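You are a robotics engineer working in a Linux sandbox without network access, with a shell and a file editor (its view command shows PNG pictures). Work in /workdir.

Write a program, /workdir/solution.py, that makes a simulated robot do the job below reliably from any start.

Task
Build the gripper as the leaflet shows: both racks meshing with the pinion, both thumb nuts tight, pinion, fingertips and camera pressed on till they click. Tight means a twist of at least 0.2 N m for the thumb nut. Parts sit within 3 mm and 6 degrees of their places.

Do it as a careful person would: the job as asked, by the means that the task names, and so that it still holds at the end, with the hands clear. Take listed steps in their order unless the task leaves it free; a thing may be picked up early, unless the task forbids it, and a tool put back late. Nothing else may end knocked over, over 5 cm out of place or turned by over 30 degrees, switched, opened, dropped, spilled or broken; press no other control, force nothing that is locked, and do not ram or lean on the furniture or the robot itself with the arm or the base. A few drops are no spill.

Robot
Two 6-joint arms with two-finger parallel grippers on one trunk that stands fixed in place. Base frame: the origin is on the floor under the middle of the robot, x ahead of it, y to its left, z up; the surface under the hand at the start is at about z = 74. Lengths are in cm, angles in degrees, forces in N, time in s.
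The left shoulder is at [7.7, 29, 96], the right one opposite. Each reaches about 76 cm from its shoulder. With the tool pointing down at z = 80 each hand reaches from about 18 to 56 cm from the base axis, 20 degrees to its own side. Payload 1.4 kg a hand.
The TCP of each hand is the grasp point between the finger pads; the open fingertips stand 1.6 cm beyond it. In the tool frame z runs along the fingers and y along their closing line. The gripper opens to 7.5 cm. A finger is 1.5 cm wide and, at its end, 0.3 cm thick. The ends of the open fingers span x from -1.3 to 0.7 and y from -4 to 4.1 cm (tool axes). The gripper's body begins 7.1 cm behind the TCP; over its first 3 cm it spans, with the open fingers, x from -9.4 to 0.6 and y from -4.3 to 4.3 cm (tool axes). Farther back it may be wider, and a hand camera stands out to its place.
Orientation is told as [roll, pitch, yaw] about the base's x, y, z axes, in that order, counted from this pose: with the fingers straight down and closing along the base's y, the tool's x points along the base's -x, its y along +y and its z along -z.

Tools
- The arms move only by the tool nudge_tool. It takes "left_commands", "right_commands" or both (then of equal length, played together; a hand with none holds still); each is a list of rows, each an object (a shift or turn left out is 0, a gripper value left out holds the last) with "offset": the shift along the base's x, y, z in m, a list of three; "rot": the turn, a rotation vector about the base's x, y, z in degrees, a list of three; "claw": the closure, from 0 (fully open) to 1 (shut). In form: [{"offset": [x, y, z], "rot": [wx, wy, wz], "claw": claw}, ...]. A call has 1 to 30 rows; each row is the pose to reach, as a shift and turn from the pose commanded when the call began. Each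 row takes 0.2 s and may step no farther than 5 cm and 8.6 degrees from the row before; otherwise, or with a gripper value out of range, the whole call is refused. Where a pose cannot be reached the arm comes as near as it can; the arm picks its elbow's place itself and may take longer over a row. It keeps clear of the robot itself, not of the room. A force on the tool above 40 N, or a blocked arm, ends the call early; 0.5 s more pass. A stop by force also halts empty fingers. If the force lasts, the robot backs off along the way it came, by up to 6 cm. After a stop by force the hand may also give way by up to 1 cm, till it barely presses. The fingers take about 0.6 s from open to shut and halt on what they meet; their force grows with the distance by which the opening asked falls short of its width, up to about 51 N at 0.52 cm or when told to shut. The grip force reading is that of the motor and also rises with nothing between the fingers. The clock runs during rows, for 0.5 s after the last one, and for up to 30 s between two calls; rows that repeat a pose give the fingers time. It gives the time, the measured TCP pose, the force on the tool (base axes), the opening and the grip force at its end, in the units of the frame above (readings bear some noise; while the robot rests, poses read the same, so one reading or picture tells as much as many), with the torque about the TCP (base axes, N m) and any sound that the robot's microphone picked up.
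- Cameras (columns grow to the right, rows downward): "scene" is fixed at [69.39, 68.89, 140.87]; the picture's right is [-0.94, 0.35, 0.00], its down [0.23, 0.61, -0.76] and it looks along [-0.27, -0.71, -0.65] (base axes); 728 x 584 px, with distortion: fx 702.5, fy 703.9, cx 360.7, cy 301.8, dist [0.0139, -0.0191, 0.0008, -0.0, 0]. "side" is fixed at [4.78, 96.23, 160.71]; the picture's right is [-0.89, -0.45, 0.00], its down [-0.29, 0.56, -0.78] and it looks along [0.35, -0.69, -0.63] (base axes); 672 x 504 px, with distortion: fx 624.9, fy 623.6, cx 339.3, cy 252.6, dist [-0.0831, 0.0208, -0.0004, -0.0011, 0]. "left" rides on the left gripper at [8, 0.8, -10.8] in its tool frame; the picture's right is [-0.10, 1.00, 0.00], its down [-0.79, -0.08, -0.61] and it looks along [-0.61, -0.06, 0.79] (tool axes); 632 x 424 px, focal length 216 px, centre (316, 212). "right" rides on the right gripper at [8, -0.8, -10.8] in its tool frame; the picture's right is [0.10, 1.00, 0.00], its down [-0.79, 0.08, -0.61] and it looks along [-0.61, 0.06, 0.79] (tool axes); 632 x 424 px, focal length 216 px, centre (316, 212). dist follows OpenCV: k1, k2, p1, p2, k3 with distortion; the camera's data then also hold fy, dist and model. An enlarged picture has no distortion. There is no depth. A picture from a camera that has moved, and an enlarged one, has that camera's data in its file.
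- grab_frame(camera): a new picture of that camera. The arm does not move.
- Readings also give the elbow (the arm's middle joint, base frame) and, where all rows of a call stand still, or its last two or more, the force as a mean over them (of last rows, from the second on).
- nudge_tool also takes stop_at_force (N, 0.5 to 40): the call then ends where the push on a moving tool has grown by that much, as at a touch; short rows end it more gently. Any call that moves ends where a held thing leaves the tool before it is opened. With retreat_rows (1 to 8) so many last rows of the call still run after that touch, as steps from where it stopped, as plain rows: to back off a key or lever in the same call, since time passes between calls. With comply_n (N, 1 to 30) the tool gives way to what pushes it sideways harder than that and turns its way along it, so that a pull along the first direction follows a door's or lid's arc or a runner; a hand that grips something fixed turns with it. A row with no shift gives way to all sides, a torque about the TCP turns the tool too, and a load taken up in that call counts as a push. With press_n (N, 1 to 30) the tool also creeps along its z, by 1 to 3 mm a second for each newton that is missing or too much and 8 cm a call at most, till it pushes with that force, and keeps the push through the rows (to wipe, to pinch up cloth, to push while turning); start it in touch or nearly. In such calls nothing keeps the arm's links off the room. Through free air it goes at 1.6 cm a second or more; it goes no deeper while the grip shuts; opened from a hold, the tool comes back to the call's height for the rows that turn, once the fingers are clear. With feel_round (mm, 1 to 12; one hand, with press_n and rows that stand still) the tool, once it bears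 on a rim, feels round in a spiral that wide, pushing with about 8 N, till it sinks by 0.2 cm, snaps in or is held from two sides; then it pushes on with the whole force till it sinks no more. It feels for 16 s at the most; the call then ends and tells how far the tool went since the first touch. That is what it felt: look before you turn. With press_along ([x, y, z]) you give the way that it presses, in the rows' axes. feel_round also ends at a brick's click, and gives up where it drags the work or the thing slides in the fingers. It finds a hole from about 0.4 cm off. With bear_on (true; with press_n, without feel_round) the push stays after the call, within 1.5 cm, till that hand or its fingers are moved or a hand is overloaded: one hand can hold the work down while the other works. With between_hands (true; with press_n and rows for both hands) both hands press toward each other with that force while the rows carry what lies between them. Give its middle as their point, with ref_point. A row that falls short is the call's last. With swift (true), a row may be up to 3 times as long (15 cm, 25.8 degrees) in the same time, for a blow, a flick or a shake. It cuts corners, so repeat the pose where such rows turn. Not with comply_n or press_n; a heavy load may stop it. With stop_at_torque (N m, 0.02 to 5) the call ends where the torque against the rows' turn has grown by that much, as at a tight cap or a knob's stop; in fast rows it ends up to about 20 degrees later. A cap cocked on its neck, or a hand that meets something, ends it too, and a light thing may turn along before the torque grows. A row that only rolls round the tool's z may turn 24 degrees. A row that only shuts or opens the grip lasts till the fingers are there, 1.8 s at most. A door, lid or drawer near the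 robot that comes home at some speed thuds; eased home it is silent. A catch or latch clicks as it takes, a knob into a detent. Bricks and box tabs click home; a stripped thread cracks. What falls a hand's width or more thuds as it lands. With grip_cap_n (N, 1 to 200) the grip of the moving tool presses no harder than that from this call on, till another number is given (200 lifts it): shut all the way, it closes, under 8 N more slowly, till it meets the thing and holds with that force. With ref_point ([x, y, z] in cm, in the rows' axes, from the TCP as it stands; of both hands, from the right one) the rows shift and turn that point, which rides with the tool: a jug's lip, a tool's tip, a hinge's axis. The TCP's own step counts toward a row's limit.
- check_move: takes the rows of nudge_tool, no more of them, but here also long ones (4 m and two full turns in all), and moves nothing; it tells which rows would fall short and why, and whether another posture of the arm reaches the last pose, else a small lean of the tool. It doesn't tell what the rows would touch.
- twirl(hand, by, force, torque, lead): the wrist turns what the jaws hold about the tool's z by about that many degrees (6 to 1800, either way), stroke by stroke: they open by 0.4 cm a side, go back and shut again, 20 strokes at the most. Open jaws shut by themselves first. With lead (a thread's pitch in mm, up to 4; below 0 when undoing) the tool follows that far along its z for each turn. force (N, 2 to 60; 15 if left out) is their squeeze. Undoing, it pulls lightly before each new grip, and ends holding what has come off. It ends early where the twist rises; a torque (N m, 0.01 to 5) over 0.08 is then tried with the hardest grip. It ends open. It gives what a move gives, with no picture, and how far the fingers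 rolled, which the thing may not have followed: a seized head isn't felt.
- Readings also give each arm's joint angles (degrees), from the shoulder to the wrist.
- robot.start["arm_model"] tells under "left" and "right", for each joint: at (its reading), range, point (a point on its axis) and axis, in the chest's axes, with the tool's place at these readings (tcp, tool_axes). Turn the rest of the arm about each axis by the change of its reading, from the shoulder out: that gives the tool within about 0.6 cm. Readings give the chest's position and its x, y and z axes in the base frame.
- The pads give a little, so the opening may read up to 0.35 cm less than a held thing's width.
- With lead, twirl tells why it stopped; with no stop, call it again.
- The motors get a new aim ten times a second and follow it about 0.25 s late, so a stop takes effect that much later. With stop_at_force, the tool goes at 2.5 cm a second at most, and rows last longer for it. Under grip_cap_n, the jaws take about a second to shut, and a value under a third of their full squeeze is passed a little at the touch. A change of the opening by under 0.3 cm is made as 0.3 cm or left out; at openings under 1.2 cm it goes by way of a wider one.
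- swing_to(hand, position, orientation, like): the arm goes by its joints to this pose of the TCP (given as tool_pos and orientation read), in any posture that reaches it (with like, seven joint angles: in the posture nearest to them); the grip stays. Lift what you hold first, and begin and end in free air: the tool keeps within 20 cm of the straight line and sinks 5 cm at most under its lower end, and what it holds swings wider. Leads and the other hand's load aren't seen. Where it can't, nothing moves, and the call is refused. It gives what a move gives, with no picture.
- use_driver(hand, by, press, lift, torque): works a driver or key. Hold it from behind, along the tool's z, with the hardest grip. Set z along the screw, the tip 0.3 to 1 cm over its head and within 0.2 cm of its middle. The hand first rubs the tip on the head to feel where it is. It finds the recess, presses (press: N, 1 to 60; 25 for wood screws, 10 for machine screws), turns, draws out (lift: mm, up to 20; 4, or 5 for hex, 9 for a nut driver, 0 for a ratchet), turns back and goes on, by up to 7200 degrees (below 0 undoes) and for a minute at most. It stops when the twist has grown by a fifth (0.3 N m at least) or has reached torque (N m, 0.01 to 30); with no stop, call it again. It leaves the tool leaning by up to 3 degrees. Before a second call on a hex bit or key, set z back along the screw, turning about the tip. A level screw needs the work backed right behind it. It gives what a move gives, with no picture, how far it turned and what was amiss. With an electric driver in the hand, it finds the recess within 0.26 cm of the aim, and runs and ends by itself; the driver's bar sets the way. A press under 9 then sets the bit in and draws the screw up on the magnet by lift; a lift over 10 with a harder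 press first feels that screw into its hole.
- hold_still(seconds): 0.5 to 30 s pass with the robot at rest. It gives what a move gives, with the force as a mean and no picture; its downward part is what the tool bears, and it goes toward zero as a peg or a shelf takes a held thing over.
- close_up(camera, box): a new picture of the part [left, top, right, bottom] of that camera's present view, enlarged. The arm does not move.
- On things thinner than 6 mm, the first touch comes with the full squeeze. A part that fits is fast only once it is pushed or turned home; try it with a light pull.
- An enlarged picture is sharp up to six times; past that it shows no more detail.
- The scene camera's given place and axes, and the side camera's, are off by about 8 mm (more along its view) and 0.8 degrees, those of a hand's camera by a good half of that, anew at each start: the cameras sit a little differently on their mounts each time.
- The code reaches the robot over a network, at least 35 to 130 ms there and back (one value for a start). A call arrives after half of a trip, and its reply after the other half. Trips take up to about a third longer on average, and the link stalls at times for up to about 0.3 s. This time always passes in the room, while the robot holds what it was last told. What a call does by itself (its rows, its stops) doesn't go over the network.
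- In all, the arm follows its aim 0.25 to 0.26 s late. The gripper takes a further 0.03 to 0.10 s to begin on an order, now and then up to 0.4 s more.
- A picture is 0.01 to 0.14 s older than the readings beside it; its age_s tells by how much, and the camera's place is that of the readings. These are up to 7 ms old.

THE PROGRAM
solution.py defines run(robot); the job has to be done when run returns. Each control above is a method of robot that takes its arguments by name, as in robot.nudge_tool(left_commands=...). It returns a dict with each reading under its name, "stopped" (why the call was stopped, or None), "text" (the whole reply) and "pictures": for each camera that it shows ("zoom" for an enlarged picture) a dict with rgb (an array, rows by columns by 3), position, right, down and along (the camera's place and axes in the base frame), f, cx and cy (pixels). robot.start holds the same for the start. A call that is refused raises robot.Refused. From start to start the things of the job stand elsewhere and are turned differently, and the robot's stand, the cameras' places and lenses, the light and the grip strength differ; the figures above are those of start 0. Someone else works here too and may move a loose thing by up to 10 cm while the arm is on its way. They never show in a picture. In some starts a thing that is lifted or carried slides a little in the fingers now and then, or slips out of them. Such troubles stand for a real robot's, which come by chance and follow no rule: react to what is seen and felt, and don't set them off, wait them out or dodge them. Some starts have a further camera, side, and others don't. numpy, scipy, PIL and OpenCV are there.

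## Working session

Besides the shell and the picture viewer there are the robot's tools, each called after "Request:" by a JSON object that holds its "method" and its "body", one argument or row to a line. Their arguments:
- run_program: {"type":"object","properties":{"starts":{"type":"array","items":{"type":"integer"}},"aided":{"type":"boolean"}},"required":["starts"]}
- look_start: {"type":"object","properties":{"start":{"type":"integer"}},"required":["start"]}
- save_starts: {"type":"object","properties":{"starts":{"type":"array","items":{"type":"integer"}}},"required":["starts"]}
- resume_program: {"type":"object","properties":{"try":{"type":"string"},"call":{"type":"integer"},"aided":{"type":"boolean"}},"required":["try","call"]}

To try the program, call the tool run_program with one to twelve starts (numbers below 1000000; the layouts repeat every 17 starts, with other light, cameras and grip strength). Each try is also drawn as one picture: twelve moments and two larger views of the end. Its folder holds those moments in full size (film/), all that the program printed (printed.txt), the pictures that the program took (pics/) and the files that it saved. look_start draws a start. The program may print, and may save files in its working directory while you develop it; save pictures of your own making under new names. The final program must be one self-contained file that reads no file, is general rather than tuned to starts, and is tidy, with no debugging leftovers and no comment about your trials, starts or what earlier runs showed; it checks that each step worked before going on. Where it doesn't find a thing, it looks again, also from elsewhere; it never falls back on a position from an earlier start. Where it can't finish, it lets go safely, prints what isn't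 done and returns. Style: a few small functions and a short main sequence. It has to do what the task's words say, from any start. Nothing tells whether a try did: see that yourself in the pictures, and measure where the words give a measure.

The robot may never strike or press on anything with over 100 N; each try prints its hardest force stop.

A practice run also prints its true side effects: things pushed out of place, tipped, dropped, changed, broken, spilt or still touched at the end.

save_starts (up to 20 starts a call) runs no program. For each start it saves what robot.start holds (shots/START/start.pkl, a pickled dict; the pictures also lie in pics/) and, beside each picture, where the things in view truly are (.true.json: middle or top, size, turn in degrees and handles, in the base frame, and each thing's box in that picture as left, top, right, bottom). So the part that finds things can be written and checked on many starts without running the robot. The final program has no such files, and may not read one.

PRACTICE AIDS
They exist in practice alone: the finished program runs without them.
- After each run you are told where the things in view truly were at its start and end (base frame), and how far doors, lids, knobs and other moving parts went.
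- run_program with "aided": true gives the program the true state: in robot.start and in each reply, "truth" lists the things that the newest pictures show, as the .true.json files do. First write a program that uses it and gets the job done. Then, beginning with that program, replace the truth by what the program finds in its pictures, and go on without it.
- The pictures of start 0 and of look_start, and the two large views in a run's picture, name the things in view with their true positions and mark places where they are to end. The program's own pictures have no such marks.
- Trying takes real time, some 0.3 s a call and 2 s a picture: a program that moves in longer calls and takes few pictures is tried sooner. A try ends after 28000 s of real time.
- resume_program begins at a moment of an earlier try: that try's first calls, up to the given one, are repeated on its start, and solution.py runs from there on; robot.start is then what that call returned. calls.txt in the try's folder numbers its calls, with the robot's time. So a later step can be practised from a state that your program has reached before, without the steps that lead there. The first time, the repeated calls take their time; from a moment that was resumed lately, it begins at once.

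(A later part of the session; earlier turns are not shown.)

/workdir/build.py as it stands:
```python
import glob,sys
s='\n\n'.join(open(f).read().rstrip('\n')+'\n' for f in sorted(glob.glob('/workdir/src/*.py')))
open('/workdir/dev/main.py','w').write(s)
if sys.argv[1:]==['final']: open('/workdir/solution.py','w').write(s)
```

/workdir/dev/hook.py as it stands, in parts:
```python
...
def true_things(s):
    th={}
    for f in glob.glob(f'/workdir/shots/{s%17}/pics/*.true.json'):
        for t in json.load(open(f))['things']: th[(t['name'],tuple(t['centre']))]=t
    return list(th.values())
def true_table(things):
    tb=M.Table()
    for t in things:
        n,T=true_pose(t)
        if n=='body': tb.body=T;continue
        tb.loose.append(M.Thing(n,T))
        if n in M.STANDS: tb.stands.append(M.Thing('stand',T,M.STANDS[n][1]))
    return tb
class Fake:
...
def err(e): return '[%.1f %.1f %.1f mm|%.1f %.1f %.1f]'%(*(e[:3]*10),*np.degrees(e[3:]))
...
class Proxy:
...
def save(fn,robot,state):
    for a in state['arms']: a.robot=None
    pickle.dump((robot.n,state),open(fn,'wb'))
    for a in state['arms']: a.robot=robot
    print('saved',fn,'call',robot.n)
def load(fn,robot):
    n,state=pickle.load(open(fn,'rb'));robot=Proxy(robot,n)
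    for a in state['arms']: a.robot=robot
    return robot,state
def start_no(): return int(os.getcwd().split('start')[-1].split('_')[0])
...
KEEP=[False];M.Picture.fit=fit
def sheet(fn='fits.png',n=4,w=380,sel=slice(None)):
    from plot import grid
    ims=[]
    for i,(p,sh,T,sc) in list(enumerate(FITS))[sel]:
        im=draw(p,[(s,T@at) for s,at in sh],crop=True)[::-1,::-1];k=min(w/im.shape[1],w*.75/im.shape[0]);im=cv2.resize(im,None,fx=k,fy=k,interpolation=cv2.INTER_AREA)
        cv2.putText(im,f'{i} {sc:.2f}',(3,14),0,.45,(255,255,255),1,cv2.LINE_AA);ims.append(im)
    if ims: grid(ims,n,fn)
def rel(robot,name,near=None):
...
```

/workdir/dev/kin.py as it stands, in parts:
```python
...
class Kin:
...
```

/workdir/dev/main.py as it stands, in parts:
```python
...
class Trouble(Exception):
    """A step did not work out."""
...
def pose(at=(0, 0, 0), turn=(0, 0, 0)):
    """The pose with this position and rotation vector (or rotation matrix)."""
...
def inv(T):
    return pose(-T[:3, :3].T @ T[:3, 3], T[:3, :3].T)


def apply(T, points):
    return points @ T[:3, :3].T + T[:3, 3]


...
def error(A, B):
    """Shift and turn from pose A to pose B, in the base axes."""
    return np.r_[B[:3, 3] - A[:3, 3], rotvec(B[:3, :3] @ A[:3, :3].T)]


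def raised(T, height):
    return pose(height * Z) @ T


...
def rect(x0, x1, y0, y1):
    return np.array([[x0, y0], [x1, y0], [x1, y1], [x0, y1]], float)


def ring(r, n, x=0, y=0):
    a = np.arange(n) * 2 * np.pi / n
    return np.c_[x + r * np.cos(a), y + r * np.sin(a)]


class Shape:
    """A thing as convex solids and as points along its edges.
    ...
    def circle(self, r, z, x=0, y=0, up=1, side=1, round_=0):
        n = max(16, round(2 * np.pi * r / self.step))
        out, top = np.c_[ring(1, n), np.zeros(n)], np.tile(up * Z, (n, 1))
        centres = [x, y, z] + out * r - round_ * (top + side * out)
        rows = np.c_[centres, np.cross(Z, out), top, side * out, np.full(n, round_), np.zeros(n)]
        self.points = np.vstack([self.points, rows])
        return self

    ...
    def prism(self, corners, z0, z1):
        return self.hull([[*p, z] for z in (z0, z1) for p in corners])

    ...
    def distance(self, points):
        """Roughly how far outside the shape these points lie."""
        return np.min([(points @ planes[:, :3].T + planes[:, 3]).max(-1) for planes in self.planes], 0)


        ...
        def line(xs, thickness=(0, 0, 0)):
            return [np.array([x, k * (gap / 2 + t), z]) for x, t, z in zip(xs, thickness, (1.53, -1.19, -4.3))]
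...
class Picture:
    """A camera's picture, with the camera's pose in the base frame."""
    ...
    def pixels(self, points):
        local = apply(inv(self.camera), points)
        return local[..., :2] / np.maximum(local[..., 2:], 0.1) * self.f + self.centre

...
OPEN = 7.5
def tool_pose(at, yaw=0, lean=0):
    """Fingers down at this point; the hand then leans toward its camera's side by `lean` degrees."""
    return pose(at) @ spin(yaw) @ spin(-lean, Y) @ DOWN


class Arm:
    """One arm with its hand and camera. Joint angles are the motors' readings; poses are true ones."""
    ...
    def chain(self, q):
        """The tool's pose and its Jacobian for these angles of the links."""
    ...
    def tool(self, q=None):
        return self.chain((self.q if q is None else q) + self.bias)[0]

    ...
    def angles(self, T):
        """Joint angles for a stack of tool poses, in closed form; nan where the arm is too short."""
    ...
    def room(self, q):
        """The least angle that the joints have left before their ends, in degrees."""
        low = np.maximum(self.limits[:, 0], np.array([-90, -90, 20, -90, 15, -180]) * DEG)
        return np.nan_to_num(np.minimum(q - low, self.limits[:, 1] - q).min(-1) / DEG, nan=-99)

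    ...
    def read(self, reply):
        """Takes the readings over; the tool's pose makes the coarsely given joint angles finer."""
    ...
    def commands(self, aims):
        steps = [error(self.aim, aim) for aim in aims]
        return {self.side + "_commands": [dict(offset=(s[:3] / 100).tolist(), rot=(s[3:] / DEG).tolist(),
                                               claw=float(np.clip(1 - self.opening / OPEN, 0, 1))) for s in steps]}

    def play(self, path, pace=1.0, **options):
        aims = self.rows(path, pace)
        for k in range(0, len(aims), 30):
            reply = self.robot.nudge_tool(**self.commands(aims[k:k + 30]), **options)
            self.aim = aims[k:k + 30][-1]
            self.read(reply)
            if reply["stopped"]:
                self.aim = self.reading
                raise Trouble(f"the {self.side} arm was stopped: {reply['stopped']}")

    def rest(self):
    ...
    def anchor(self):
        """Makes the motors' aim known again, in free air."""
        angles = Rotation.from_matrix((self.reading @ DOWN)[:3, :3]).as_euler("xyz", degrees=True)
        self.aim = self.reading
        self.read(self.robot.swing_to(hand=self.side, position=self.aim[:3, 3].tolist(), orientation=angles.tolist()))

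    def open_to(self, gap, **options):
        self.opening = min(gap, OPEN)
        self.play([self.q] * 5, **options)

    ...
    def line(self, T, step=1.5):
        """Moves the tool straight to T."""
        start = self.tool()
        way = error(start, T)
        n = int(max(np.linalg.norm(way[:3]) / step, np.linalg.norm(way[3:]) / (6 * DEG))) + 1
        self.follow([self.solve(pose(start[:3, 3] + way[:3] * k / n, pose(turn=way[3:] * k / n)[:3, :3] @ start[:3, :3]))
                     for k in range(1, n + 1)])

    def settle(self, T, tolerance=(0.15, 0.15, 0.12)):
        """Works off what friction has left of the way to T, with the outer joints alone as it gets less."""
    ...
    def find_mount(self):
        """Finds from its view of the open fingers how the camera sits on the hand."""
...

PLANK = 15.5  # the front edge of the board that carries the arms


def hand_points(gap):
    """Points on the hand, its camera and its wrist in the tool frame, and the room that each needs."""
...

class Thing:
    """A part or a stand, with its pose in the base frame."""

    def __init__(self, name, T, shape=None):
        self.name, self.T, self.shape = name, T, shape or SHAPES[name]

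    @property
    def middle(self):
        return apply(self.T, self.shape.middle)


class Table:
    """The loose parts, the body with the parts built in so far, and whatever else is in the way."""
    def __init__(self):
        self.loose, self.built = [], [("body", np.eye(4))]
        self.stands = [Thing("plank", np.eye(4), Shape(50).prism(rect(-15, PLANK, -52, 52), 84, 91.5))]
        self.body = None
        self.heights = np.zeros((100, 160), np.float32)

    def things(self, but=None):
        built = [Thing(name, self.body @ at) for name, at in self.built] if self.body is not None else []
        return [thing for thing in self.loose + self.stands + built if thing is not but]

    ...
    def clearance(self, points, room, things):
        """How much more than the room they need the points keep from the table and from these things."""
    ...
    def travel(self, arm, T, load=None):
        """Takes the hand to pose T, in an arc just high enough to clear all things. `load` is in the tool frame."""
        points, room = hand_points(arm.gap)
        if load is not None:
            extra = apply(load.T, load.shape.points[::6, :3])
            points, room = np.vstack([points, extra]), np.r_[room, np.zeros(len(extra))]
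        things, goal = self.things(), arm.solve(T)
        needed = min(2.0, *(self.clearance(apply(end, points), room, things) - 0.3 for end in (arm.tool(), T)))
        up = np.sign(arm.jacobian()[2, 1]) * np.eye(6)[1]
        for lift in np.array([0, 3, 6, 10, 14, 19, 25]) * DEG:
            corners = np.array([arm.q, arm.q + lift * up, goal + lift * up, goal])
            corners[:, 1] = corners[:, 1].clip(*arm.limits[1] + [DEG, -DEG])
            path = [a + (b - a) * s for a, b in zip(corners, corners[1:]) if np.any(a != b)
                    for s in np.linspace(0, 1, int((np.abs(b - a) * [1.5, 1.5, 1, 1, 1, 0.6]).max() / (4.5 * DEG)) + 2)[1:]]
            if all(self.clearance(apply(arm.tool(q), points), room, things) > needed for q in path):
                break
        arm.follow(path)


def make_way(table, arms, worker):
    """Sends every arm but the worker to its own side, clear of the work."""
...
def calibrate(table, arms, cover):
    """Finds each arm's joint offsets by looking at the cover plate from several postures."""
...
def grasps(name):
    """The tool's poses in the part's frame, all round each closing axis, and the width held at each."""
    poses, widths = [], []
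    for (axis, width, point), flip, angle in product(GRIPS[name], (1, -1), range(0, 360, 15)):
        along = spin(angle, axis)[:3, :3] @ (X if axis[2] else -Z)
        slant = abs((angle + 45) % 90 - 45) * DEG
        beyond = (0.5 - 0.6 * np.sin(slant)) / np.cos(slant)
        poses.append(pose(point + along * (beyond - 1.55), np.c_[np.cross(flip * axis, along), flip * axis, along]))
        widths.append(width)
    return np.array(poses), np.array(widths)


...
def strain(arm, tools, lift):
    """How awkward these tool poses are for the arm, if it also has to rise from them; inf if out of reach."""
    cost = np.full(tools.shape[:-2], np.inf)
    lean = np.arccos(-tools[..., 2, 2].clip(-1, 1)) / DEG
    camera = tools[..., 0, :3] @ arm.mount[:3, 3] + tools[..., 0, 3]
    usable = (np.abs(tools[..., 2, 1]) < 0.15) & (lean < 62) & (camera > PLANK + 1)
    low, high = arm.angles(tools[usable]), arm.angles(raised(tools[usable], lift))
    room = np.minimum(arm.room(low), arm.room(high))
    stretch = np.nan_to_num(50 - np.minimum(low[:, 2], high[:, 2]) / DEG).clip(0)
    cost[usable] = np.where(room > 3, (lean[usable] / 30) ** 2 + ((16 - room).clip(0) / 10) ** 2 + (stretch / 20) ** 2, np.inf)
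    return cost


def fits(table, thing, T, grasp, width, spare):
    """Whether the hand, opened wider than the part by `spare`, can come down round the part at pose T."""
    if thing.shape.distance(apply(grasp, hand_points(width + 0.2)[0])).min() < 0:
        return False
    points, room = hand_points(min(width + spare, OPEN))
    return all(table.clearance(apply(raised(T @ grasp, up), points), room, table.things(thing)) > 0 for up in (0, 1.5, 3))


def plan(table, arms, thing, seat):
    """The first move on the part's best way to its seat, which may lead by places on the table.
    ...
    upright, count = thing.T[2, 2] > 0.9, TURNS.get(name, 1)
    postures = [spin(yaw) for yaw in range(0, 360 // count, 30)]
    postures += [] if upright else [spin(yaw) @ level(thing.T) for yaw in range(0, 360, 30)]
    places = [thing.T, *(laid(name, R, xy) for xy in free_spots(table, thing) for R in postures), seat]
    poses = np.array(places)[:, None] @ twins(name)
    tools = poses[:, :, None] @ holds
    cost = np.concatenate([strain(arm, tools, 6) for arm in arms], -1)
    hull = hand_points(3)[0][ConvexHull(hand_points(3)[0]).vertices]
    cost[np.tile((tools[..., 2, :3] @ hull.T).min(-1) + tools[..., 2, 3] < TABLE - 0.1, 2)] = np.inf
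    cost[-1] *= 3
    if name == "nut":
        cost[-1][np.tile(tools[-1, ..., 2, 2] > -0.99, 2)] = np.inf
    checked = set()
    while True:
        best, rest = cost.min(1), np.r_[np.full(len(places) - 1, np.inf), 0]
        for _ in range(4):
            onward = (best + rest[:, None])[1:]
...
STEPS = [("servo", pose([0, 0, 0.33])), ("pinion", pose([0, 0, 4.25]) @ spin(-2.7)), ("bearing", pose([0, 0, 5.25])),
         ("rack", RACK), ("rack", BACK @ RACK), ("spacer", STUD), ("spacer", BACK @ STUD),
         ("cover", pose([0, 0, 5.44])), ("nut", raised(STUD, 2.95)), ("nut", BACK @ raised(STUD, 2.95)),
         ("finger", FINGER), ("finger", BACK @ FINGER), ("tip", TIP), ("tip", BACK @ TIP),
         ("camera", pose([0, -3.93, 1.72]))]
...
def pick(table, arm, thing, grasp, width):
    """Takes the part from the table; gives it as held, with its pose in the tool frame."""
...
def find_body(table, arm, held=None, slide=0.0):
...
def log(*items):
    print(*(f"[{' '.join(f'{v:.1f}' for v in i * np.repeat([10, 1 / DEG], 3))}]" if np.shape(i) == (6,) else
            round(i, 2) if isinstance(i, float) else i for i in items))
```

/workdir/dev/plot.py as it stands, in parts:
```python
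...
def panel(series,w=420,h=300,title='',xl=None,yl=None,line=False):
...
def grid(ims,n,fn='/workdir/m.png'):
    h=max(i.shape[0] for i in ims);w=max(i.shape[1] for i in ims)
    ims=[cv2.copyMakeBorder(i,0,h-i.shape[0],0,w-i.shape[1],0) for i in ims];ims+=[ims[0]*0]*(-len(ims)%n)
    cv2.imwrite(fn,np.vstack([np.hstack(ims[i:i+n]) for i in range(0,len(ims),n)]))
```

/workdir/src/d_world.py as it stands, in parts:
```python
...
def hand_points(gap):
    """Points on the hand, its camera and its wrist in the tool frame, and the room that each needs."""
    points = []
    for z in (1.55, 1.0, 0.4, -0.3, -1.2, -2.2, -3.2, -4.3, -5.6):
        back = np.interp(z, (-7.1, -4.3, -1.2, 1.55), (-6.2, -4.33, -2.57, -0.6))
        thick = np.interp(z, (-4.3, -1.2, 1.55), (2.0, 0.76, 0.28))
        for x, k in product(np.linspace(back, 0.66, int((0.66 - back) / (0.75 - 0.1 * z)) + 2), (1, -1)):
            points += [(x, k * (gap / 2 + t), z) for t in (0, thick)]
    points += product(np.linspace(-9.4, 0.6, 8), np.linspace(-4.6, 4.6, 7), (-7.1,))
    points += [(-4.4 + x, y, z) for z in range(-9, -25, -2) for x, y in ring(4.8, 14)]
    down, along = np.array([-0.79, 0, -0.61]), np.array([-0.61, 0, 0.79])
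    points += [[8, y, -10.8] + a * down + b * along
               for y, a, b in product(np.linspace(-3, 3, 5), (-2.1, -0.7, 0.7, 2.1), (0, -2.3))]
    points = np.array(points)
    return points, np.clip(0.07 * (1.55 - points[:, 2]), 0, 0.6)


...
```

```bash
cd /workdir && grep -B14 -A12 'out of reach' runs/015_start2/replies.txt | grep -v -E '^(right_|chest)' | cut -c1-300; grep '^#' runs/015_start2/replies.txt | cut -c1-60 | head -8
```

```text
right joints allow a turn about the tool's z of: [120.0, -130.0]
#37 nudge_tool {} rows=25
t: 96.4
left_tool_pos: [20.55, 19.87, 82.56]
left_orientation: [-3.0, 42.1, 43.0]
left_wrist_force: [0.4, 1.3, 2.6]
left_torque: [0.04, 0.02, -0.11]
left_finger_gap: 3.8
left_grip_force: 0.0
left_joint angles: [-0.8, 28.2, 0.0, 132.1, 51.6, 60.8, 34.8]
left_elbow: [20.49, 30.21, 119.3]
left hand out of reach, approached as far as the arm can: row 22 (row 22: the arm would meet the robot's body; short by 1.8 cm and 3.0 degrees)
left joints allow a turn about the tool's z of: [160.0, -50.0]
#38 close_up {'camera': 'left', 'box': [232, 131, 410, 251]} rows=0
#35 nudge_tool {} rows=30
#36 nudge_tool {} rows=15
#37 nudge_tool {} rows=25
#38 close_up {'camera': 'left', 'box': [232, 131, 410, 251]}
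#39 nudge_tool {} rows=7
#40 close_up {'camera': 'left', 'box': [243, 143, 388, 240]}
#41 nudge_tool {} rows=6
#42 nudge_tool {} rows=4
```

```bash
cd /workdir && cat > solution.py <<'E'
import sys; sys.path.insert(0,'/workdir/dev')
from hook import *
from main import *
def run(robot):
    arms=[M.Arm(robot,h) for h in('left','right')];tb=Table();tb.body=None
    make_way(tb,arms,arms[0]);a=arms[0];rng=np.random.default_rng(0);out=[]
    while len(out)<500:
        T=tool_pose(rng.uniform([14,-25,75],[32,60,88]),rng.uniform(-180,180),rng.uniform(-45,45));q=a.angles(T)
        if a.room(q)<3: continue
        up=q.copy();up[1]=min(q[1],a.q[1])
        path=[a.q+(up-a.q)*s for s in np.linspace(0,1,5)[1:]]+[q]
        r=robot.check_move(**a.commands([a.chain(x)[0] for x in path]))
        out.append((q,T,r['text']))
    pickle.dump(out,open('cm.pkl','wb'))
    # the hand seen from the scene camera
    p=Picture(robot.grab_frame(camera='scene')['pictures']['scene'])
    for k,T in enumerate([tool_pose([42,22,90],-20,0),tool_pose([42,22,90],70,0)]):
        tb.travel(a,T);uv=p.pixels(apply(a.tool(),np.array([0,0,-8.])))
        z=Picture(robot.close_up(camera='scene',box=[int(v) for v in np.r_[uv-[190,150],uv+[190,150]].clip(0)])['pictures']['zoom'])
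        im=(255*(z.rgb[...,::-1]/255.)**.45).astype(np.uint8).copy()
        for u in z.pixels(apply(a.tool(),hand_points(a.gap)[0])): cv2.circle(im,tuple(u.astype(int)),1,(0,255,255),-1)
        cv2.imwrite(f'hand{k}.png',im)
E
```

```text
(no output)
```

Request:
{"method": "run_program", "body": {
  "starts": [0],
  "aided": true
}}

```text
start 0: the program ran to its end; ended at 39 s after 507 calls; force stops 0; side effects: none; picture: runs/016_start0/film.png
truly, at the start (base frame, cm): gripper body middle [48.7, 13.7, 77.8], turned -6.0 degrees; servo middle [28.4, 26.9, 76.2], turned 175.0 degrees; ball bearing middle [43.9, 23.8, 75.5], turned -61.0 degrees; cover plate middle [42.3, -5.3, 75.7], turned 12.0 degrees; gear rack middle [62.2, 8.8, 76.4], turned 173.0 degrees; black spacer middle [62.6, 23.7, 75.1], turned 83.0 degrees; gripper finger middle [44.4, -17.9, 77.0], turned 67.0 degrees; gear rack middle [38.5, 37.7, 76.4], turned 85.0 degrees; black spacer middle [48.1, 28.9, 75.1], turned -94.0 degrees; gripper finger middle [56.6, -5.5, 77.0], turned 88.0 degrees; brass pinion middle [32.0, 0.2, 74.9], turned -159.0 degrees; thumb nut middle [34.0, 10.2, 74.6], turned -147.0 degrees; rubber fingertip middle [37.3, -14.3, 74.7], turned -119.0 degrees; thumb nut middle [63.0, -6.6, 74.6], turned 66.0 degrees; rubber fingertip middle [47.9, -31.1, 74.7], turned -46.0 degrees; wrist camera middle [38.3, 20.7, 74.8], turned 76.0 degrees
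truly, at the end (base frame, cm): gripper body middle [48.7, 13.7, 77.8], turned -6.0 degrees; servo middle [28.4, 26.9, 76.2], turned 175.0 degrees; ball bearing middle [43.9, 23.8, 75.5], turned -61.0 degrees; cover plate middle [42.3, -5.3, 75.7], turned 12.0 degrees; gear rack middle [62.2, 8.8, 76.4], turned 173.0 degrees; black spacer middle [62.6, 23.7, 75.1], turned 83.0 degrees; gripper finger middle [44.4, -17.9, 77.0], turned 67.0 degrees; gear rack middle [38.5, 37.7, 76.4], turned 85.0 degrees; black spacer middle [48.1, 28.9, 75.1], turned -94.0 degrees; gripper finger middle [56.6, -5.5, 77.0], turned 88.0 degrees; brass pinion middle [32.0, 0.2, 74.9], turned -159.0 degrees; thumb nut middle [34.0, 10.2, 74.6], turned -147.0 degrees; rubber fingertip middle [37.3, -14.3, 74.7], turned -119.0 degrees; thumb nut middle [63.0, -6.6, 74.6], turned 66.0 degrees; rubber fingertip middle [47.9, -31.1, 74.7], turned -46.0 degrees; wrist camera middle [38.3, 20.7, 74.8], turned 76.0 degrees
```

```bash
cd /workdir; python3 - <<'E'
import sys,re;sys.path.insert(0,'dev')
from hook import *;from plot import *
grid([cv2.imread(f'runs/016_start0/hand{k}.png') for k in(0,1)],2)
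o=pickle.load(open('runs/016_start0/cm.pkl','rb'))
import collections
c=collections.Counter(re.sub(r'[\d.]+','#',t)[:330] for q,T,t in o)
for k,v in c.most_common(5): print(v,k)
E
```

```text
319 every row is in reach
58 left hand would fall short: row #, # (row #: the arm would meet the robot's body; short by # cm and # degrees; no clear posture reaches the last pose from here)
34 left hand would fall short: row # (row #: the arm would meet the robot's body; short by # cm and # degrees; no clear posture reaches the last pose from here)
19 left hand would fall short: row #, # (row #: the arm would meet the robot's body; short by # cm and # degrees; no clear posture reaches the last pose from here; it does with the tool turned by [-#, #, -#] degrees about the base axes)
11 left hand would fall short: row # (row #: the arm would meet the robot's body; short by # cm and # degrees; no clear posture reaches the last pose from here; it does with the tool turned by [-#, #, -#] degrees about the base axes)
```

View /workdir/m.png

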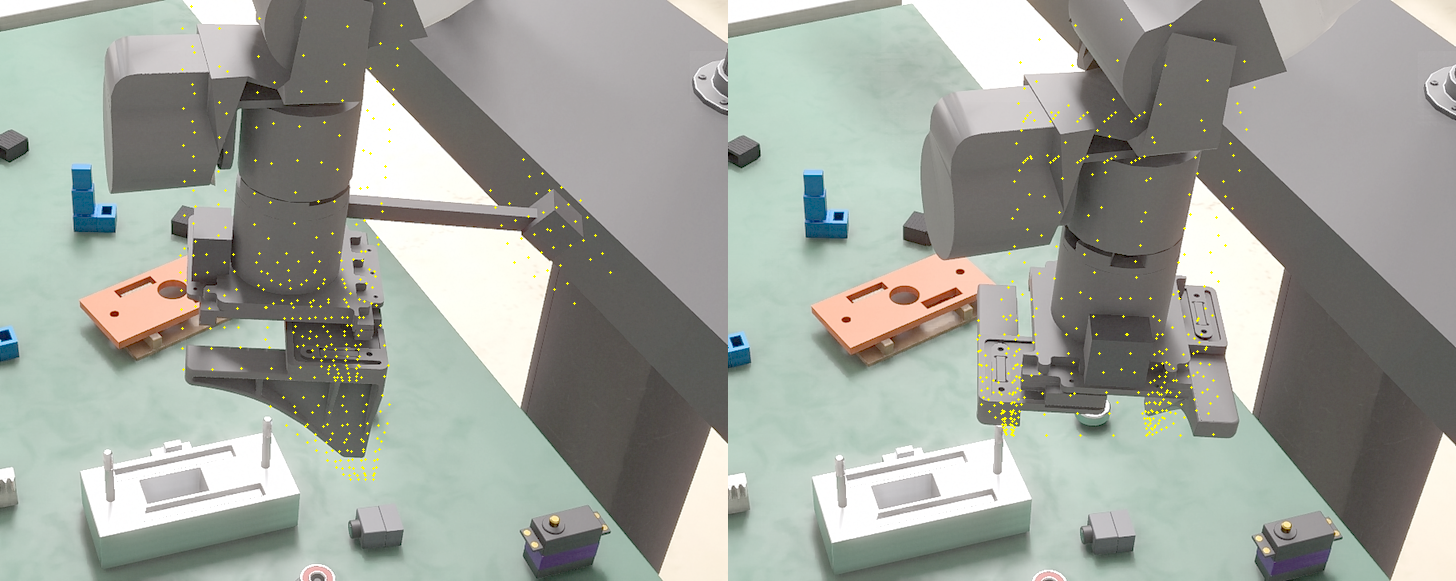

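```bash
cd /workdir && python3 - <<'E'
s=open('src/d_world.py').read()
a=s.index('    for z in (1.55, 1.0');b=s.index('    points = np.array(points)')
s=s[:a]+'''    for z in (1.55, 1.0, 0.4, -0.3, -1.2, -2.2, -3.2, -4.3, -5.6, -7.1):
        back = np.interp(z, (-5.6, -4.3, -1.2, 1.55), (-9.4, -4.33, -2.57, -0.6))
        thick = np.interp(z, (-5.6, -4.3, -1.2, 1.55), (2.6, 2.0, 0.76, 0.28))
        for x, k in product(np.linspace(back, 0.66, int((0.66 - back) / (0.75 - 0.1 * z)) + 2), (1, -1)):
            points += [(x, k * (gap / 2 + t), z) for t in (0, thick)]
    points += product(np.linspace(-9.4, 0.6, 8), np.linspace(-4.6, 4.6, 7), (-7.1,))
    points += [(-4.4 + x, y, z) for z in range(-9, -25, -2) for x, y in ring(4.8, 14)]
    down, along = np.array([-0.79, 0, -0.61]), np.array([-0.61, 0, 0.79])
    points += [[8, y, -10.8] + a * down + b * along for y, a, b in product((-2, -0.7, 0.7, 2), (-1.2, 0, 1.2), (0, -2.3))]
    points += [(x, 0, -12) for x in range(1, 8)]
'''+s[b:]
open('src/d_world.py','w').write(s)
E
python3 build.py; python3 - <<'E'
import sys,re;sys.path.insert(0,'/workdir/dev')
from hook import *;from plot import *
o=pickle.load(open('/workdir/runs/016_start0/cm.pkl','rb'))
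a=M.Arm(Fake(0),'left');H=M.hand_points(7.5)[0]
pl=M.Shape(50).prism(M.rect(-15,14.3,-50,50),85,90)
F=[]
for q,T,t in o:
    m=re.search(r'row ([\d, ]+)\(',t);bad=bool(m and '5' in m.group(1))
    P=M.apply(T,H);cam=M.apply(T,np.array([8.5,0,-11.5]))
    # upper arm segment
    R=M.pose(turn=a.axes[0]*(q[0]-a.home[0]));sh=M.apply(R,a.pivots[1]-a.pivots[0])+a.pivots[0]
    el=sh+M.apply(R@M.pose(turn=a.axes[1]*(q[1]-a.home[1])),a.pivots[2]-a.pivots[1])
    def seg(P,A,B):
        s=np.clip((P-A)@(B-A)/((B-A)@(B-A)),0,1);return np.linalg.norm(P-A-s[...,None]*(B-A),axis=-1)
    F.append([bad,pl.distance(P[:-31]).min(),pl.distance(cam),min(seg(P[:-31],sh,el).min(),seg(cam,sh,el)),np.degrees(q[2]),np.degrees(q[3]),np.degrees(q[4]),P[:,0].min(),cam[0],*T[:3,3]])
F=np.array(F);b=F[:,0]>0
pair=lambda i,j,t:panel([(F[~b,i],F[~b,j]),(F[b,i],F[b,j])],title=t)
grid([pair(1,2,'hand-plank vs cam-plank'),pair(1,3,'hand-plank vs upper arm'),pair(4,5,'q2 q3')],3)
m=np.minimum(F[:,1],F[:,2]-1.5);print(F[b&(m>2.5)][:25].round(1))
E
```

```text
[[  1.    3.1   5.8  21.8  45.1  55.9  54.1  16.5  20.1  20.1 -25.   81.3]]
```

View /workdir/m.png

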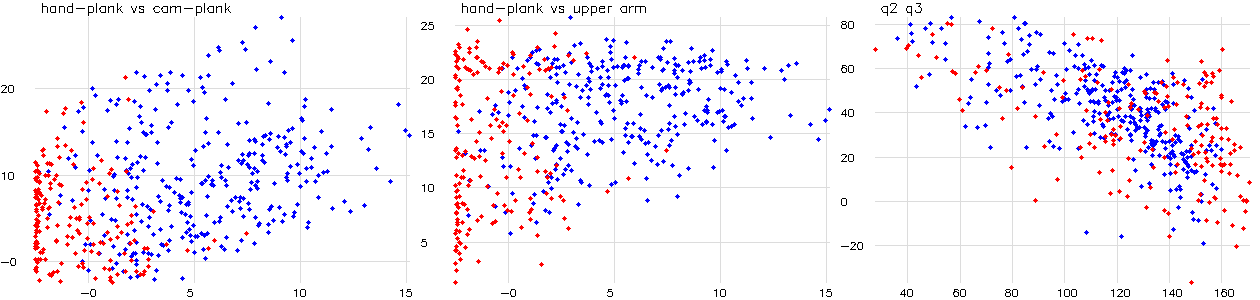

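```bash
cd /workdir && python3 - <<'E'
import sys,re;sys.path.insert(0,'/workdir/dev')
from hook import *;from plot import *
a=M.Arm(Fake(2),'left');H=M.hand_points(7.5)[0]
pl=M.Shape(50).prism(M.rect(-15,14.3,-50,50),85,90)
T=a.chain(np.radians([-0.8, 28.2, 132.1, 51.6, 60.8, 34.8]))[0];print(T)
P=M.apply(T,H);d=pl.distance(P);print(d.min(),H[d.argmin()],P[d.argmin()],M.apply(T,np.array([8,0,-10.8])))
o=pickle.load(open('/workdir/runs/016_start0/cm.pkl','rb'))
import collections
c=collections.Counter(re.sub(r'[\d.]+','#',x) for q,T,t in o for x in re.findall(r'\(row \d+: ([^;]*)',t));print(c)
E
cat runs/015_start2/calls.txt | sed -n 1,6p
```

```text
[[-0.54 -0.71 -0.45 20.52]
 [-0.51  0.71 -0.49 19.9 ]
 [ 0.67 -0.04 -0.74 82.56]
 [ 0.    0.    0.    1.  ]]
2.6954428239658412 [0.66 4.23 0.4 ] [17.   22.36 82.55] [21.08 21.19 95.93]
Counter({"the arm would meet the robot's body": 178, 'joint # at its end (# is at the shoulder)': 2, "the arm can't take that pose from this posture": 1})
1 0.1 s close_up
2 0.2 s close_up
3 6.8 s nudge_tool
4 12.2 s nudge_tool
5 12.2 s close_up
6 15.5 s nudge_tool
```

View /workdir/runs/015_start2/film/11.png

```text
The path /workdir/runs/015_start2/film/11.png does not exist. Please provide a valid path.
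```

```bash
cd /workdir && python3 - <<'E'
s=open('src/d_world.py').read()
s=s.replace('''        self.stands = [Thing("plank", np.eye(4), Shape(50).prism(rect(-15, PLANK, -52, 52), 84, 91.5))]\n''','''        self.stands = []\n''')
s=s.replace("PLANK = 15.5  # the front edge of the board that carries the arms\n","# The board that carries the arms, with the room that the robot keeps from it.\nPLANK = Shape().prism(rect(-15, 17.6, -53, 53), 81.7, 93.3)\n")
s=s.replace("            if all(self.clearance(apply(arm.tool(q), points), room, things) > needed for q in path):","            tools = [arm.tool(q) for q in path]\n            if all(self.clearance(apply(at, points), room, things) > needed and off_plank(at, -0.5) for at in tools):")
s=s.replace("class Thing:",'''OPEN_HAND = hand_points(OPEN)[0]


def off_plank(T, margin=0.0):
    return PLANK.distance(apply(T, OPEN_HAND)).min() > margin


class Thing:''')
open('src/d_world.py','w').write(s)
s=open('src/f_plan.py').read()
s=s.replace("(camera > PLANK + 1)","(camera > 17)")
s=s.replace("    return all(table.clearance(apply(raised(T @ grasp, up), points), room, table.things(thing)) > 0 for up in (0, 1.5, 3))",
"    return all(table.clearance(apply(raised(T @ grasp, up), points), room, table.things(thing)) > 0\n               and off_plank(raised(T @ grasp, 2 * up)) for up in (0, 1.5, 3))")
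s=s.replace("range(0, 360, 15)","range(0, 360, 10)")
s=s.replace("TABLE - 0.1, 2)] = np.inf","TABLE + 0.05, 2)] = np.inf")
open('src/f_plan.py','w').write(s)
s=open('src/c_arm.py').read()
s=s.replace('''            if reply["stopped"]:
                self.aim = self.reading
                raise Trouble(f"the {self.side} arm was stopped: {reply['stopped']}")
''','''            if reply["stopped"] or "out of reach" in reply["text"]:
                self.anchor()
                raise Trouble(f"the {self.side} arm was stopped: {reply['stopped'] or 'out of reach'}")
''')
open('src/c_arm.py','w').write(s)
E
python3 build.py && cd dev && python3 t_plan.py | cut -c1-170
cd .. && cat > solution.py <<'E'
import sys; sys.path.insert(0,'/workdir/dev')
from hook import *
from main import *
def run(robot):
    robot=Proxy(robot);t0=time.time()
    arms=[M.Arm(robot,h) for h in('left','right')];tb=true_table(true_things(start_no()))
    print([a.find_mount() for a in arms])
    cover=[t for t in tb.loose if t.name=='cover'][0];T0=cover.T
    M.calibrate(tb,arms,cover)
    D=cover.T@inv(T0)
    for t in tb.loose+tb.stands:
        if t is not cover: t.T=D@t.T
    tb.body=D@tb.body
    print('cover err',err(M.error(T0,cover.T)),[np.degrees(a.bias) for a in arms],time.time()-t0)
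    save('cal.pkl',robot,dict(arms=arms,table=tb));KEEP[0]=True
    try:
        name,at=STEPS[0];th=[t for t in tb.loose if t.name==name][0]
        arm,th.T,grasp,width,goal,last=plan(tb,arms,th,tb.body@at);print(arm.side,last,plan.info)
        make_way(tb,arms,arm)
        held=pick(tb,arm,th,grasp,width)
        tb.travel(arm,raised(goal@inv(held.T),7),held)
        find_body(tb,arm,held,1.5)
        arm.line(raised(tb.body@at@inv(held.T),3.2))
        find_body(tb,arm,held)
        log('miss',error(arm.tool()@held.T,raised(tb.body@at,3.2)))
        arm.settle(raised(tb.body@at@inv(held.T),3.2),(.06,.06,.2))
        log('miss',error(arm.tool()@held.T,raised(tb.body@at,3.2)))
        find_body(tb,arm,held)
        log('miss',error(arm.tool()@held.T,raised(tb.body@at,3.2)));print(rel(robot,name))
        save('hover.pkl',robot,dict(arms=arms,table=tb,held=held,side=arm.side))
    except Trouble as e: print('trouble',e)
    sheet();print(time.time()-t0)
E
sed -i '/print(arm.side, k, round/d' src/e_find.py; python3 build.py
```

```text
0 serL2:0 pinL1:0 beaL1:0 racL1:0 racX0:99 spaL1:0 spaL1:3 covL1:1 nutL1:2 nutR2:4 finR2:0 finR2:2 tipL2:6 tipR2:9 camL3:6 22 2s
1 serL2:4 pinL1:0 beaL1:0 racL1:0 racL1:0 spaL1:0 spaL1:0 covL1:0 nutL1:0 nutR2:0 finL1:2 finR2:0 tipR2:5 tipR2:9 camL3:10 22 1s
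2 serX0:99 pinL1:0 beaL1:0 racL1:0 racL1:0 spaL1:0 spaR1:2 covR1:2 nutL1:0 nutL2:1 finL1:0 finR1:2 tipR1:13 tipX0:99 camL2:5 15 2s
3 serL2:1 pinL1:4 beaL1:0 racL1:0 racL1:0 spaL1:0 spaL1:1 covR1:0 nutR1:0 nutL2:1 finR1:5 finR2:2 tipR2:5 tipR3:5 camX0:99 20 2s
4 serL1:0 pinL1:4 beaL1:0 racL1:0 racL1:4 spaL1:0 spaL1:1 covL1:2 nutL1:0 nutL2:4 finL1:0 finR2:0 tipR3:5 tipX0:99 camR2:5 19 1s
5 serL1:0 pinL1:0 beaL1:0 racL1:0 racL1:1 spaL1:0 spaL1:0 covR1:4 nutL1:0 nutR2:0 finL1:3 finR1:4 tipL1:8 tipL1:8 camX0:99 15 1s
6 serL1:0 pinL1:2 beaL1:0 racL1:0 racL1:7 spaL1:0 spaL1:1 covR1:0 nutR1:0 nutL2:4 finR1:2 finL1:7 tipR2:5 tipR3:5 camX0:99 18 1s
7 serL1:0 pinL1:0 beaL1:0 racL1:0 racL1:2 spaL1:0 spaL1:0 covL1:0 nutL2:1 nutL2:3 finL1:1 finR2:2 tipL3:5 tipR3:6 camL3:10 24 2s
8 serL2:0 pinL1:0 beaL1:0 racL1:0 racL1:0 spaL1:0 spaL1:1 covL1:0 nutR2:1 nutR1:0 finL1:0 finR1:0 tipR3:5 tipR3:5 camL3:5 23 1s
9 serL2:2 pinL1:0 beaL1:0 racL1:0 racL1:2 spaL1:0 spaL1:0 covL1:4 nutL1:0 nutR2:0 finR2:2 finX0:99 tipL2:8 tipR3:5 camL1:13 20 2s
10 serL3:6 pinL1:2 beaL1:2 racL1:0 racL1:0 spaL1:0 spaX0:99 covL1:0 nutL1:0 nutX0:99 finL1:0 finL1:4 tipR2:10 tipR1:13 camX0:99 15 3s
11 serX0:99 pinL1:7 beaL1:7 racL2:9 racL1:4 spaL1:11 spaL1:4 covR1:12 nutX0:99 nutX0:99 finR2:8 finR2:11 tipR1:13 tipR1:13 camX0:99 14 1s
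12 serL1:2 pinL1:0 beaL1:0 racL1:0 racL2:4 spaL1:0 spaL1:4 covL1:1 nutL1:0 nutL2:2 finL1:3 finR2:6 tipR2:8 tipR2:6 camL1:13 20 1s
13 serL1:0 pinL1:0 beaL1:0 racL1:0 racL1:0 spaL1:0 spaL1:0 covL1:2 nutL1:0 nutL1:0 finR2:0 finR2:0 tipL1:10 tipR2:8 camX0:99 17 1s
14 serL1:4 pinL1:0 beaL1:0 racL1:0 racL1:3 spaL1:0 spaL1:0 covL1:0 nutL1:0 nutL1:2 finR2:2 finR2:6 tipR2:8 tipL3:12 camL2:15 21 1s
15 serL1:2 pinL1:2 beaL1:2 racL1:4 racL1:2 spaL1:4 spaL1:4 covL1:8 nutX0:99 nutR2:0 finR2:5 finR2:4 tipR3:9 tipL3:7 camX0:99 20 2s
16 serL1:0 pinL1:0 beaL1:4 racL1:0 racL1:0 spaL1:0 spaL1:0 covR1:1 nutL1:0 nutL2:2 finL1:0 finR1:1 tipR3:5 tipR3:5 camL2:5 21 2s
```

Request:
{"method": "run_program", "body": {
  "starts": [7],
  "aided": true
}}

```text
start 7: the program ran to its end; ended at 141 s after 61 calls; force stops 0; side effects: grip servo is still touched; picture: runs/017_start7/film.png
truly, at the start (base frame, cm): gripper body middle [39.0, 20.5, 77.8], turned 119.0 degrees; servo middle [28.2, 40.9, 76.2], turned 92.0 degrees; ball bearing middle [27.2, 31.7, 75.5], turned -65.0 degrees; cover plate middle [36.2, 6.9, 75.7], turned -2.0 degrees; gear rack middle [46.7, 39.1, 76.4], turned 62.0 degrees; black spacer middle [38.5, 45.3, 75.1], turned -174.0 degrees; gripper finger middle [54.9, 15.6, 77.0], turned -87.0 degrees; gear rack middle [56.4, 37.1, 76.4], turned -87.0 degrees; black spacer middle [49.8, 23.1, 75.1], turned -166.0 degrees; gripper finger middle [57.1, -8.0, 77.0], turned -55.0 degrees; brass pinion middle [40.1, 53.4, 74.9], turned 79.0 degrees; thumb nut middle [23.3, 23.2, 74.6], turned -121.0 degrees; rubber fingertip middle [39.9, -11.5, 74.7], turned -160.0 degrees; thumb nut middle [21.5, 18.0, 74.6], turned 17.0 degrees; rubber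 fingertip middle [31.5, -7.1, 74.7], turned -28.0 degrees; wrist camera middle [46.1, 31.9, 74.8], turned 101.0 degrees
truly, at the end (base frame, cm): gripper body middle [39.0, 20.5, 77.8], turned 119.0 degrees; servo middle [37.6, 21.1, 79.6], turned 120.0 degrees; ball bearing middle [27.2, 31.7, 75.5], turned -65.0 degrees; cover plate middle [36.2, 6.9, 75.7], turned -2.0 degrees; gear rack middle [46.7, 39.1, 76.4], turned 62.0 degrees; black spacer middle [38.5, 45.3, 75.1], turned -174.0 degrees; gripper finger middle [54.9, 15.6, 77.0], turned -87.0 degrees; gear rack middle [56.4, 37.1, 76.4], turned -87.0 degrees; black spacer middle [49.8, 23.1, 75.1], turned -166.0 degrees; gripper finger middle [57.1, -8.0, 77.0], turned -55.0 degrees; brass pinion middle [40.1, 53.4, 74.9], turned 79.0 degrees; thumb nut middle [23.3, 23.2, 74.6], turned -121.0 degrees; rubber fingertip middle [39.9, -11.5, 74.7], turned -160.0 degrees; thumb nut middle [21.5, 18.0, 74.6], turned 17.0 degrees; rubber fingertip middle [31.5, -7.1, 74.7], turned -28.0 degrees; wrist camera middle [46.1, 31.9, 74.8], turned 101.0 degrees
[True, True]
cover err [0.8 5.3 0.0 mm|0.0 0.0 0.1] [array([-0.47,  0.18,  0.1 ,  0.12,  0.63, -4.38]), array([-0.76,  0.71, -0.41, -0.55, -2.58, -2.02])] 55.120375633239746
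saved cal.pkl call 35
left True (np.float64(4.0), 1, 2)
pick servo 0.62 [-3.8 3.3 -2.1 0.3 0.2 0.4]
pick servo 0.62 [-0.2 0.3 0.1 0.3 0.2 0.2]
arrive [2.5 1.7 2.4 0.3 -0.7 0.2]
settled [-0.6 0.3 -1.9 0.0 0.4 0.1]
gap 1.9 2.0
held 0.6 [-0.2 -0.0 0.7 0.0 -0.2 -0.2]
body 0.74 [-1.4 2.1 -1.1 0.3 0.2 0.6]
body 0.73 [-0.0 -0.7 -0.1 0.2 -0.1 -0.1]
miss [1.8 -0.4 3.1 0.2 -0.6 0.0]
miss [1.1 -1.4 2.6 -0.5 -0.2 -0.2]
body 0.74 [0.0 0.1 0.1 -0.1 0.1 0.0]
miss [1.1 -1.3 2.7 -0.5 -0.2 -0.1]
(1.20 -0.02 foot 3.3 top 7.8 yaw 1 tilt 1) body [39.0, 20.5, 77.8] 119.0
saved hover.pkl call 61
82.3749794960022
```

```bash
cd /workdir && cat >> dev/hook.py <<'E'
def extra(r):
    import re
    return ' | '.join(l for l in r['text'].splitlines() if not re.match(r'(left_|right_|chest|left joints|right joints)',l))
E
cat > solution.py <<'E'
import sys; sys.path.insert(0,'/workdir/dev')
from hook import *
from main import *
def run(robot):
    robot,S=load('/workdir/runs/017_start7/hover.pkl',robot);t0=time.time();arms,tb,held=S['arms'],S['table'],S['held'];KEEP[0]=True
    arm=arms[S['side']=='right'];name,at=STEPS[0]
    def tell(tag,r=None):
        if r: arm.read(r)
        log(tag,error(arm.tool()@held.T,tb.body@at),'aim-read',error(arm.reading,arm.aim),robot.last[arm.side+'_wrist_force'],extra(robot.last),rel(robot,name))
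    r=robot.nudge_tool(**arm.commands([arm.aim]*3),press_n=8,feel_round=4,press_along=[0,0,-1]);tell('feel',r)
    find_body(tb,arm,held);tell('look') if 0 else print(rel(robot,name))
    r=robot.nudge_tool(**arm.commands([arm.aim]*3));tell('zero',r)
    t=r['t'];arm.anchor();tell('anchor')
    arm.open_to(3);tell('open')
    arm.line(raised(arm.tool(),4));tb.built.append((name,at));find_body(tb,arm);print(rel(robot,name))
    sheet()
E
```

```text
(no output)
```

Request:
{"method": "resume_program", "body": {
  "try": "017_start7",
  "call": 61,
  "aided": true
}}

```text
start 7: the program ran to its end; ended at 165 s after 7 calls; force stops 0; side effects: none; picture: runs/018_start7/film.png
truly, at the start (base frame, cm): gripper body middle [39.0, 20.5, 77.8], turned 119.0 degrees; servo middle [28.2, 40.9, 76.2], turned 92.0 degrees; ball bearing middle [27.2, 31.7, 75.5], turned -65.0 degrees; cover plate middle [36.2, 6.9, 75.7], turned -2.0 degrees; gear rack middle [46.7, 39.1, 76.4], turned 62.0 degrees; black spacer middle [38.5, 45.3, 75.1], turned -174.0 degrees; gripper finger middle [54.9, 15.6, 77.0], turned -87.0 degrees; gear rack middle [56.4, 37.1, 76.4], turned -87.0 degrees; black spacer middle [49.8, 23.1, 75.1], turned -166.0 degrees; gripper finger middle [57.1, -8.0, 77.0], turned -55.0 degrees; brass pinion middle [40.1, 53.4, 74.9], turned 79.0 degrees; thumb nut middle [23.3, 23.2, 74.6], turned -121.0 degrees; rubber fingertip middle [39.9, -11.5, 74.7], turned -160.0 degrees; thumb nut middle [21.5, 18.0, 74.6], turned 17.0 degrees; rubber fingertip middle [31.5, -7.1, 74.7], turned -28.0 degrees; wrist camera middle [46.1, 31.9, 74.8], turned 101.0 degrees
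truly, at the end (base frame, cm): gripper body middle [39.0, 20.5, 77.8], turned 119.0 degrees; servo middle [36.9, 20.4, 78.2], turned 121.0 degrees; ball bearing middle [27.2, 31.7, 75.5], turned -65.0 degrees; cover plate middle [36.2, 6.9, 75.7], turned -2.0 degrees; gear rack middle [46.7, 39.1, 76.4], turned 62.0 degrees; black spacer middle [38.5, 45.3, 75.1], turned -174.0 degrees; gripper finger middle [54.9, 15.6, 77.0], turned -87.0 degrees; gear rack middle [56.4, 37.1, 76.4], turned -87.0 degrees; black spacer middle [49.8, 23.1, 75.1], turned -166.0 degrees; gripper finger middle [57.1, -8.0, 77.0], turned -55.0 degrees; brass pinion middle [40.1, 53.4, 74.9], turned 79.0 degrees; thumb nut middle [23.3, 23.2, 74.6], turned -121.0 degrees; rubber fingertip middle [39.9, -11.5, 74.7], turned -160.0 degrees; thumb nut middle [21.5, 18.0, 74.6], turned 17.0 degrees; rubber fingertip middle [31.5, -7.1, 74.7], turned -28.0 degrees; wrist camera middle [46.1, 31.9, 74.8], turned 101.0 degrees
feel [-4.7 -0.3 -26.5 -1.4 1.0 -0.3] aim-read [-4.8 1.8 2.9 -0.9 1.1 -0.2] [2.8, -2.2, 10.5] t: 159.1 | the left tool went since the first touch: [0.0, -0.07, 0.02] (0.83 -0.27 foot 3.1 top 7.7 yaw 0 tilt 2) body [39.0, 20.5, 77.8] 119.0
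body 0.74 [0.7 0.3 -1.0 -0.3 -0.0 0.2]
(0.83 -0.27 foot 3.1 top 7.7 yaw 1 tilt 2) body [39.0, 20.5, 77.8] 119.0
zero [-4.0 0.0 -27.4 -1.6 1.0 -0.2] aim-read [-4.8 1.8 2.9 -0.9 1.1 -0.3] [2.5, -1.2, 10.3] t: 160.5 (0.83 -0.27 foot 3.1 top 7.7 yaw 1 tilt 2) body [39.0, 20.5, 77.8] 119.0
anchor [-4.0 -0.3 -28.3 -1.8 1.0 -0.1] aim-read [0.1 -0.2 -0.9 -0.2 0.1 0.1] [0.1, 0.0, 1.8] t: 161.3 (0.83 -0.27 foot 3.1 top 7.7 yaw 1 tilt 2) body [39.0, 20.5, 77.8] 119.0
open [-3.8 -0.2 -28.5 -1.8 1.0 -0.1] aim-read [0.2 0.1 -0.1 -0.0 0.0 -0.0] [-0.3, 0.0, -1.0] t: 162.9 (0.98 -0.01 foot 2.9 top 7.6 yaw -1 tilt 11) body [39.0, 20.5, 77.8] 119.0
body 0.51 [-0.3 0.8 0.9 0.3 0.0 -0.2]
(0.93 0.94 foot 2.5 top 5.9 yaw 2 tilt 70) body [39.0, 20.5, 77.8] 119.0
```

```bash
cd /workdir && python3 - <<'E'
import sys,pickle;sys.path.insert(0,'/workdir/dev')
from kin import *;from plot import *
L=pickle.load(open('runs/011_start1/log.pkl','rb'));k=Kin(L['start'],'left');D={m:[] for m in range(4)}
lg_=L['log']
for i,e in enumerate(lg_):
    if e.get('tag'):
        m,q,u=e['tag'];q1=k.q(e['r']);q2=k.q(lg_[i+1]['r']) if m in(0,2) else q1
        D[m].append((np.degrees(u),np.degrees(q1-q),np.degrees(q2-q)))
ims=[]
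for j in(3,4):
    for m in range(3):
        u,d,d2=map(np.array,zip(*D[m]));s=np.sign(u[:,j])
        ims.append(panel([(u[:,j]*s,d[:,j]*s),(u[:,j]*s,d2[:,j]*s)],title=f'j{j} mode {m}',yl=(-.15,1.2),w=400,h=270))
u,d,d2=map(np.array,zip(*D[3]));s=np.sign(u[:,1])
ims.append(panel([((u[:,1]*s)[s>0],(d[:,1]*s)[s>0]),((u[:,1]*s)[s<0],(d[:,1]*s)[s<0])],title='j1 pulse',w=400,h=270))
ims.append(panel([(u[:,1],d[:,3]),(u[:,1],d[:,2]),(u[:,1],d[:,4]),(u[:,1],d[:,0])],title='others (j3,j2,j4,j0) on j1 pulse',w=400,h=270))
grid(ims,3)
E
```

```text
(no output)
```

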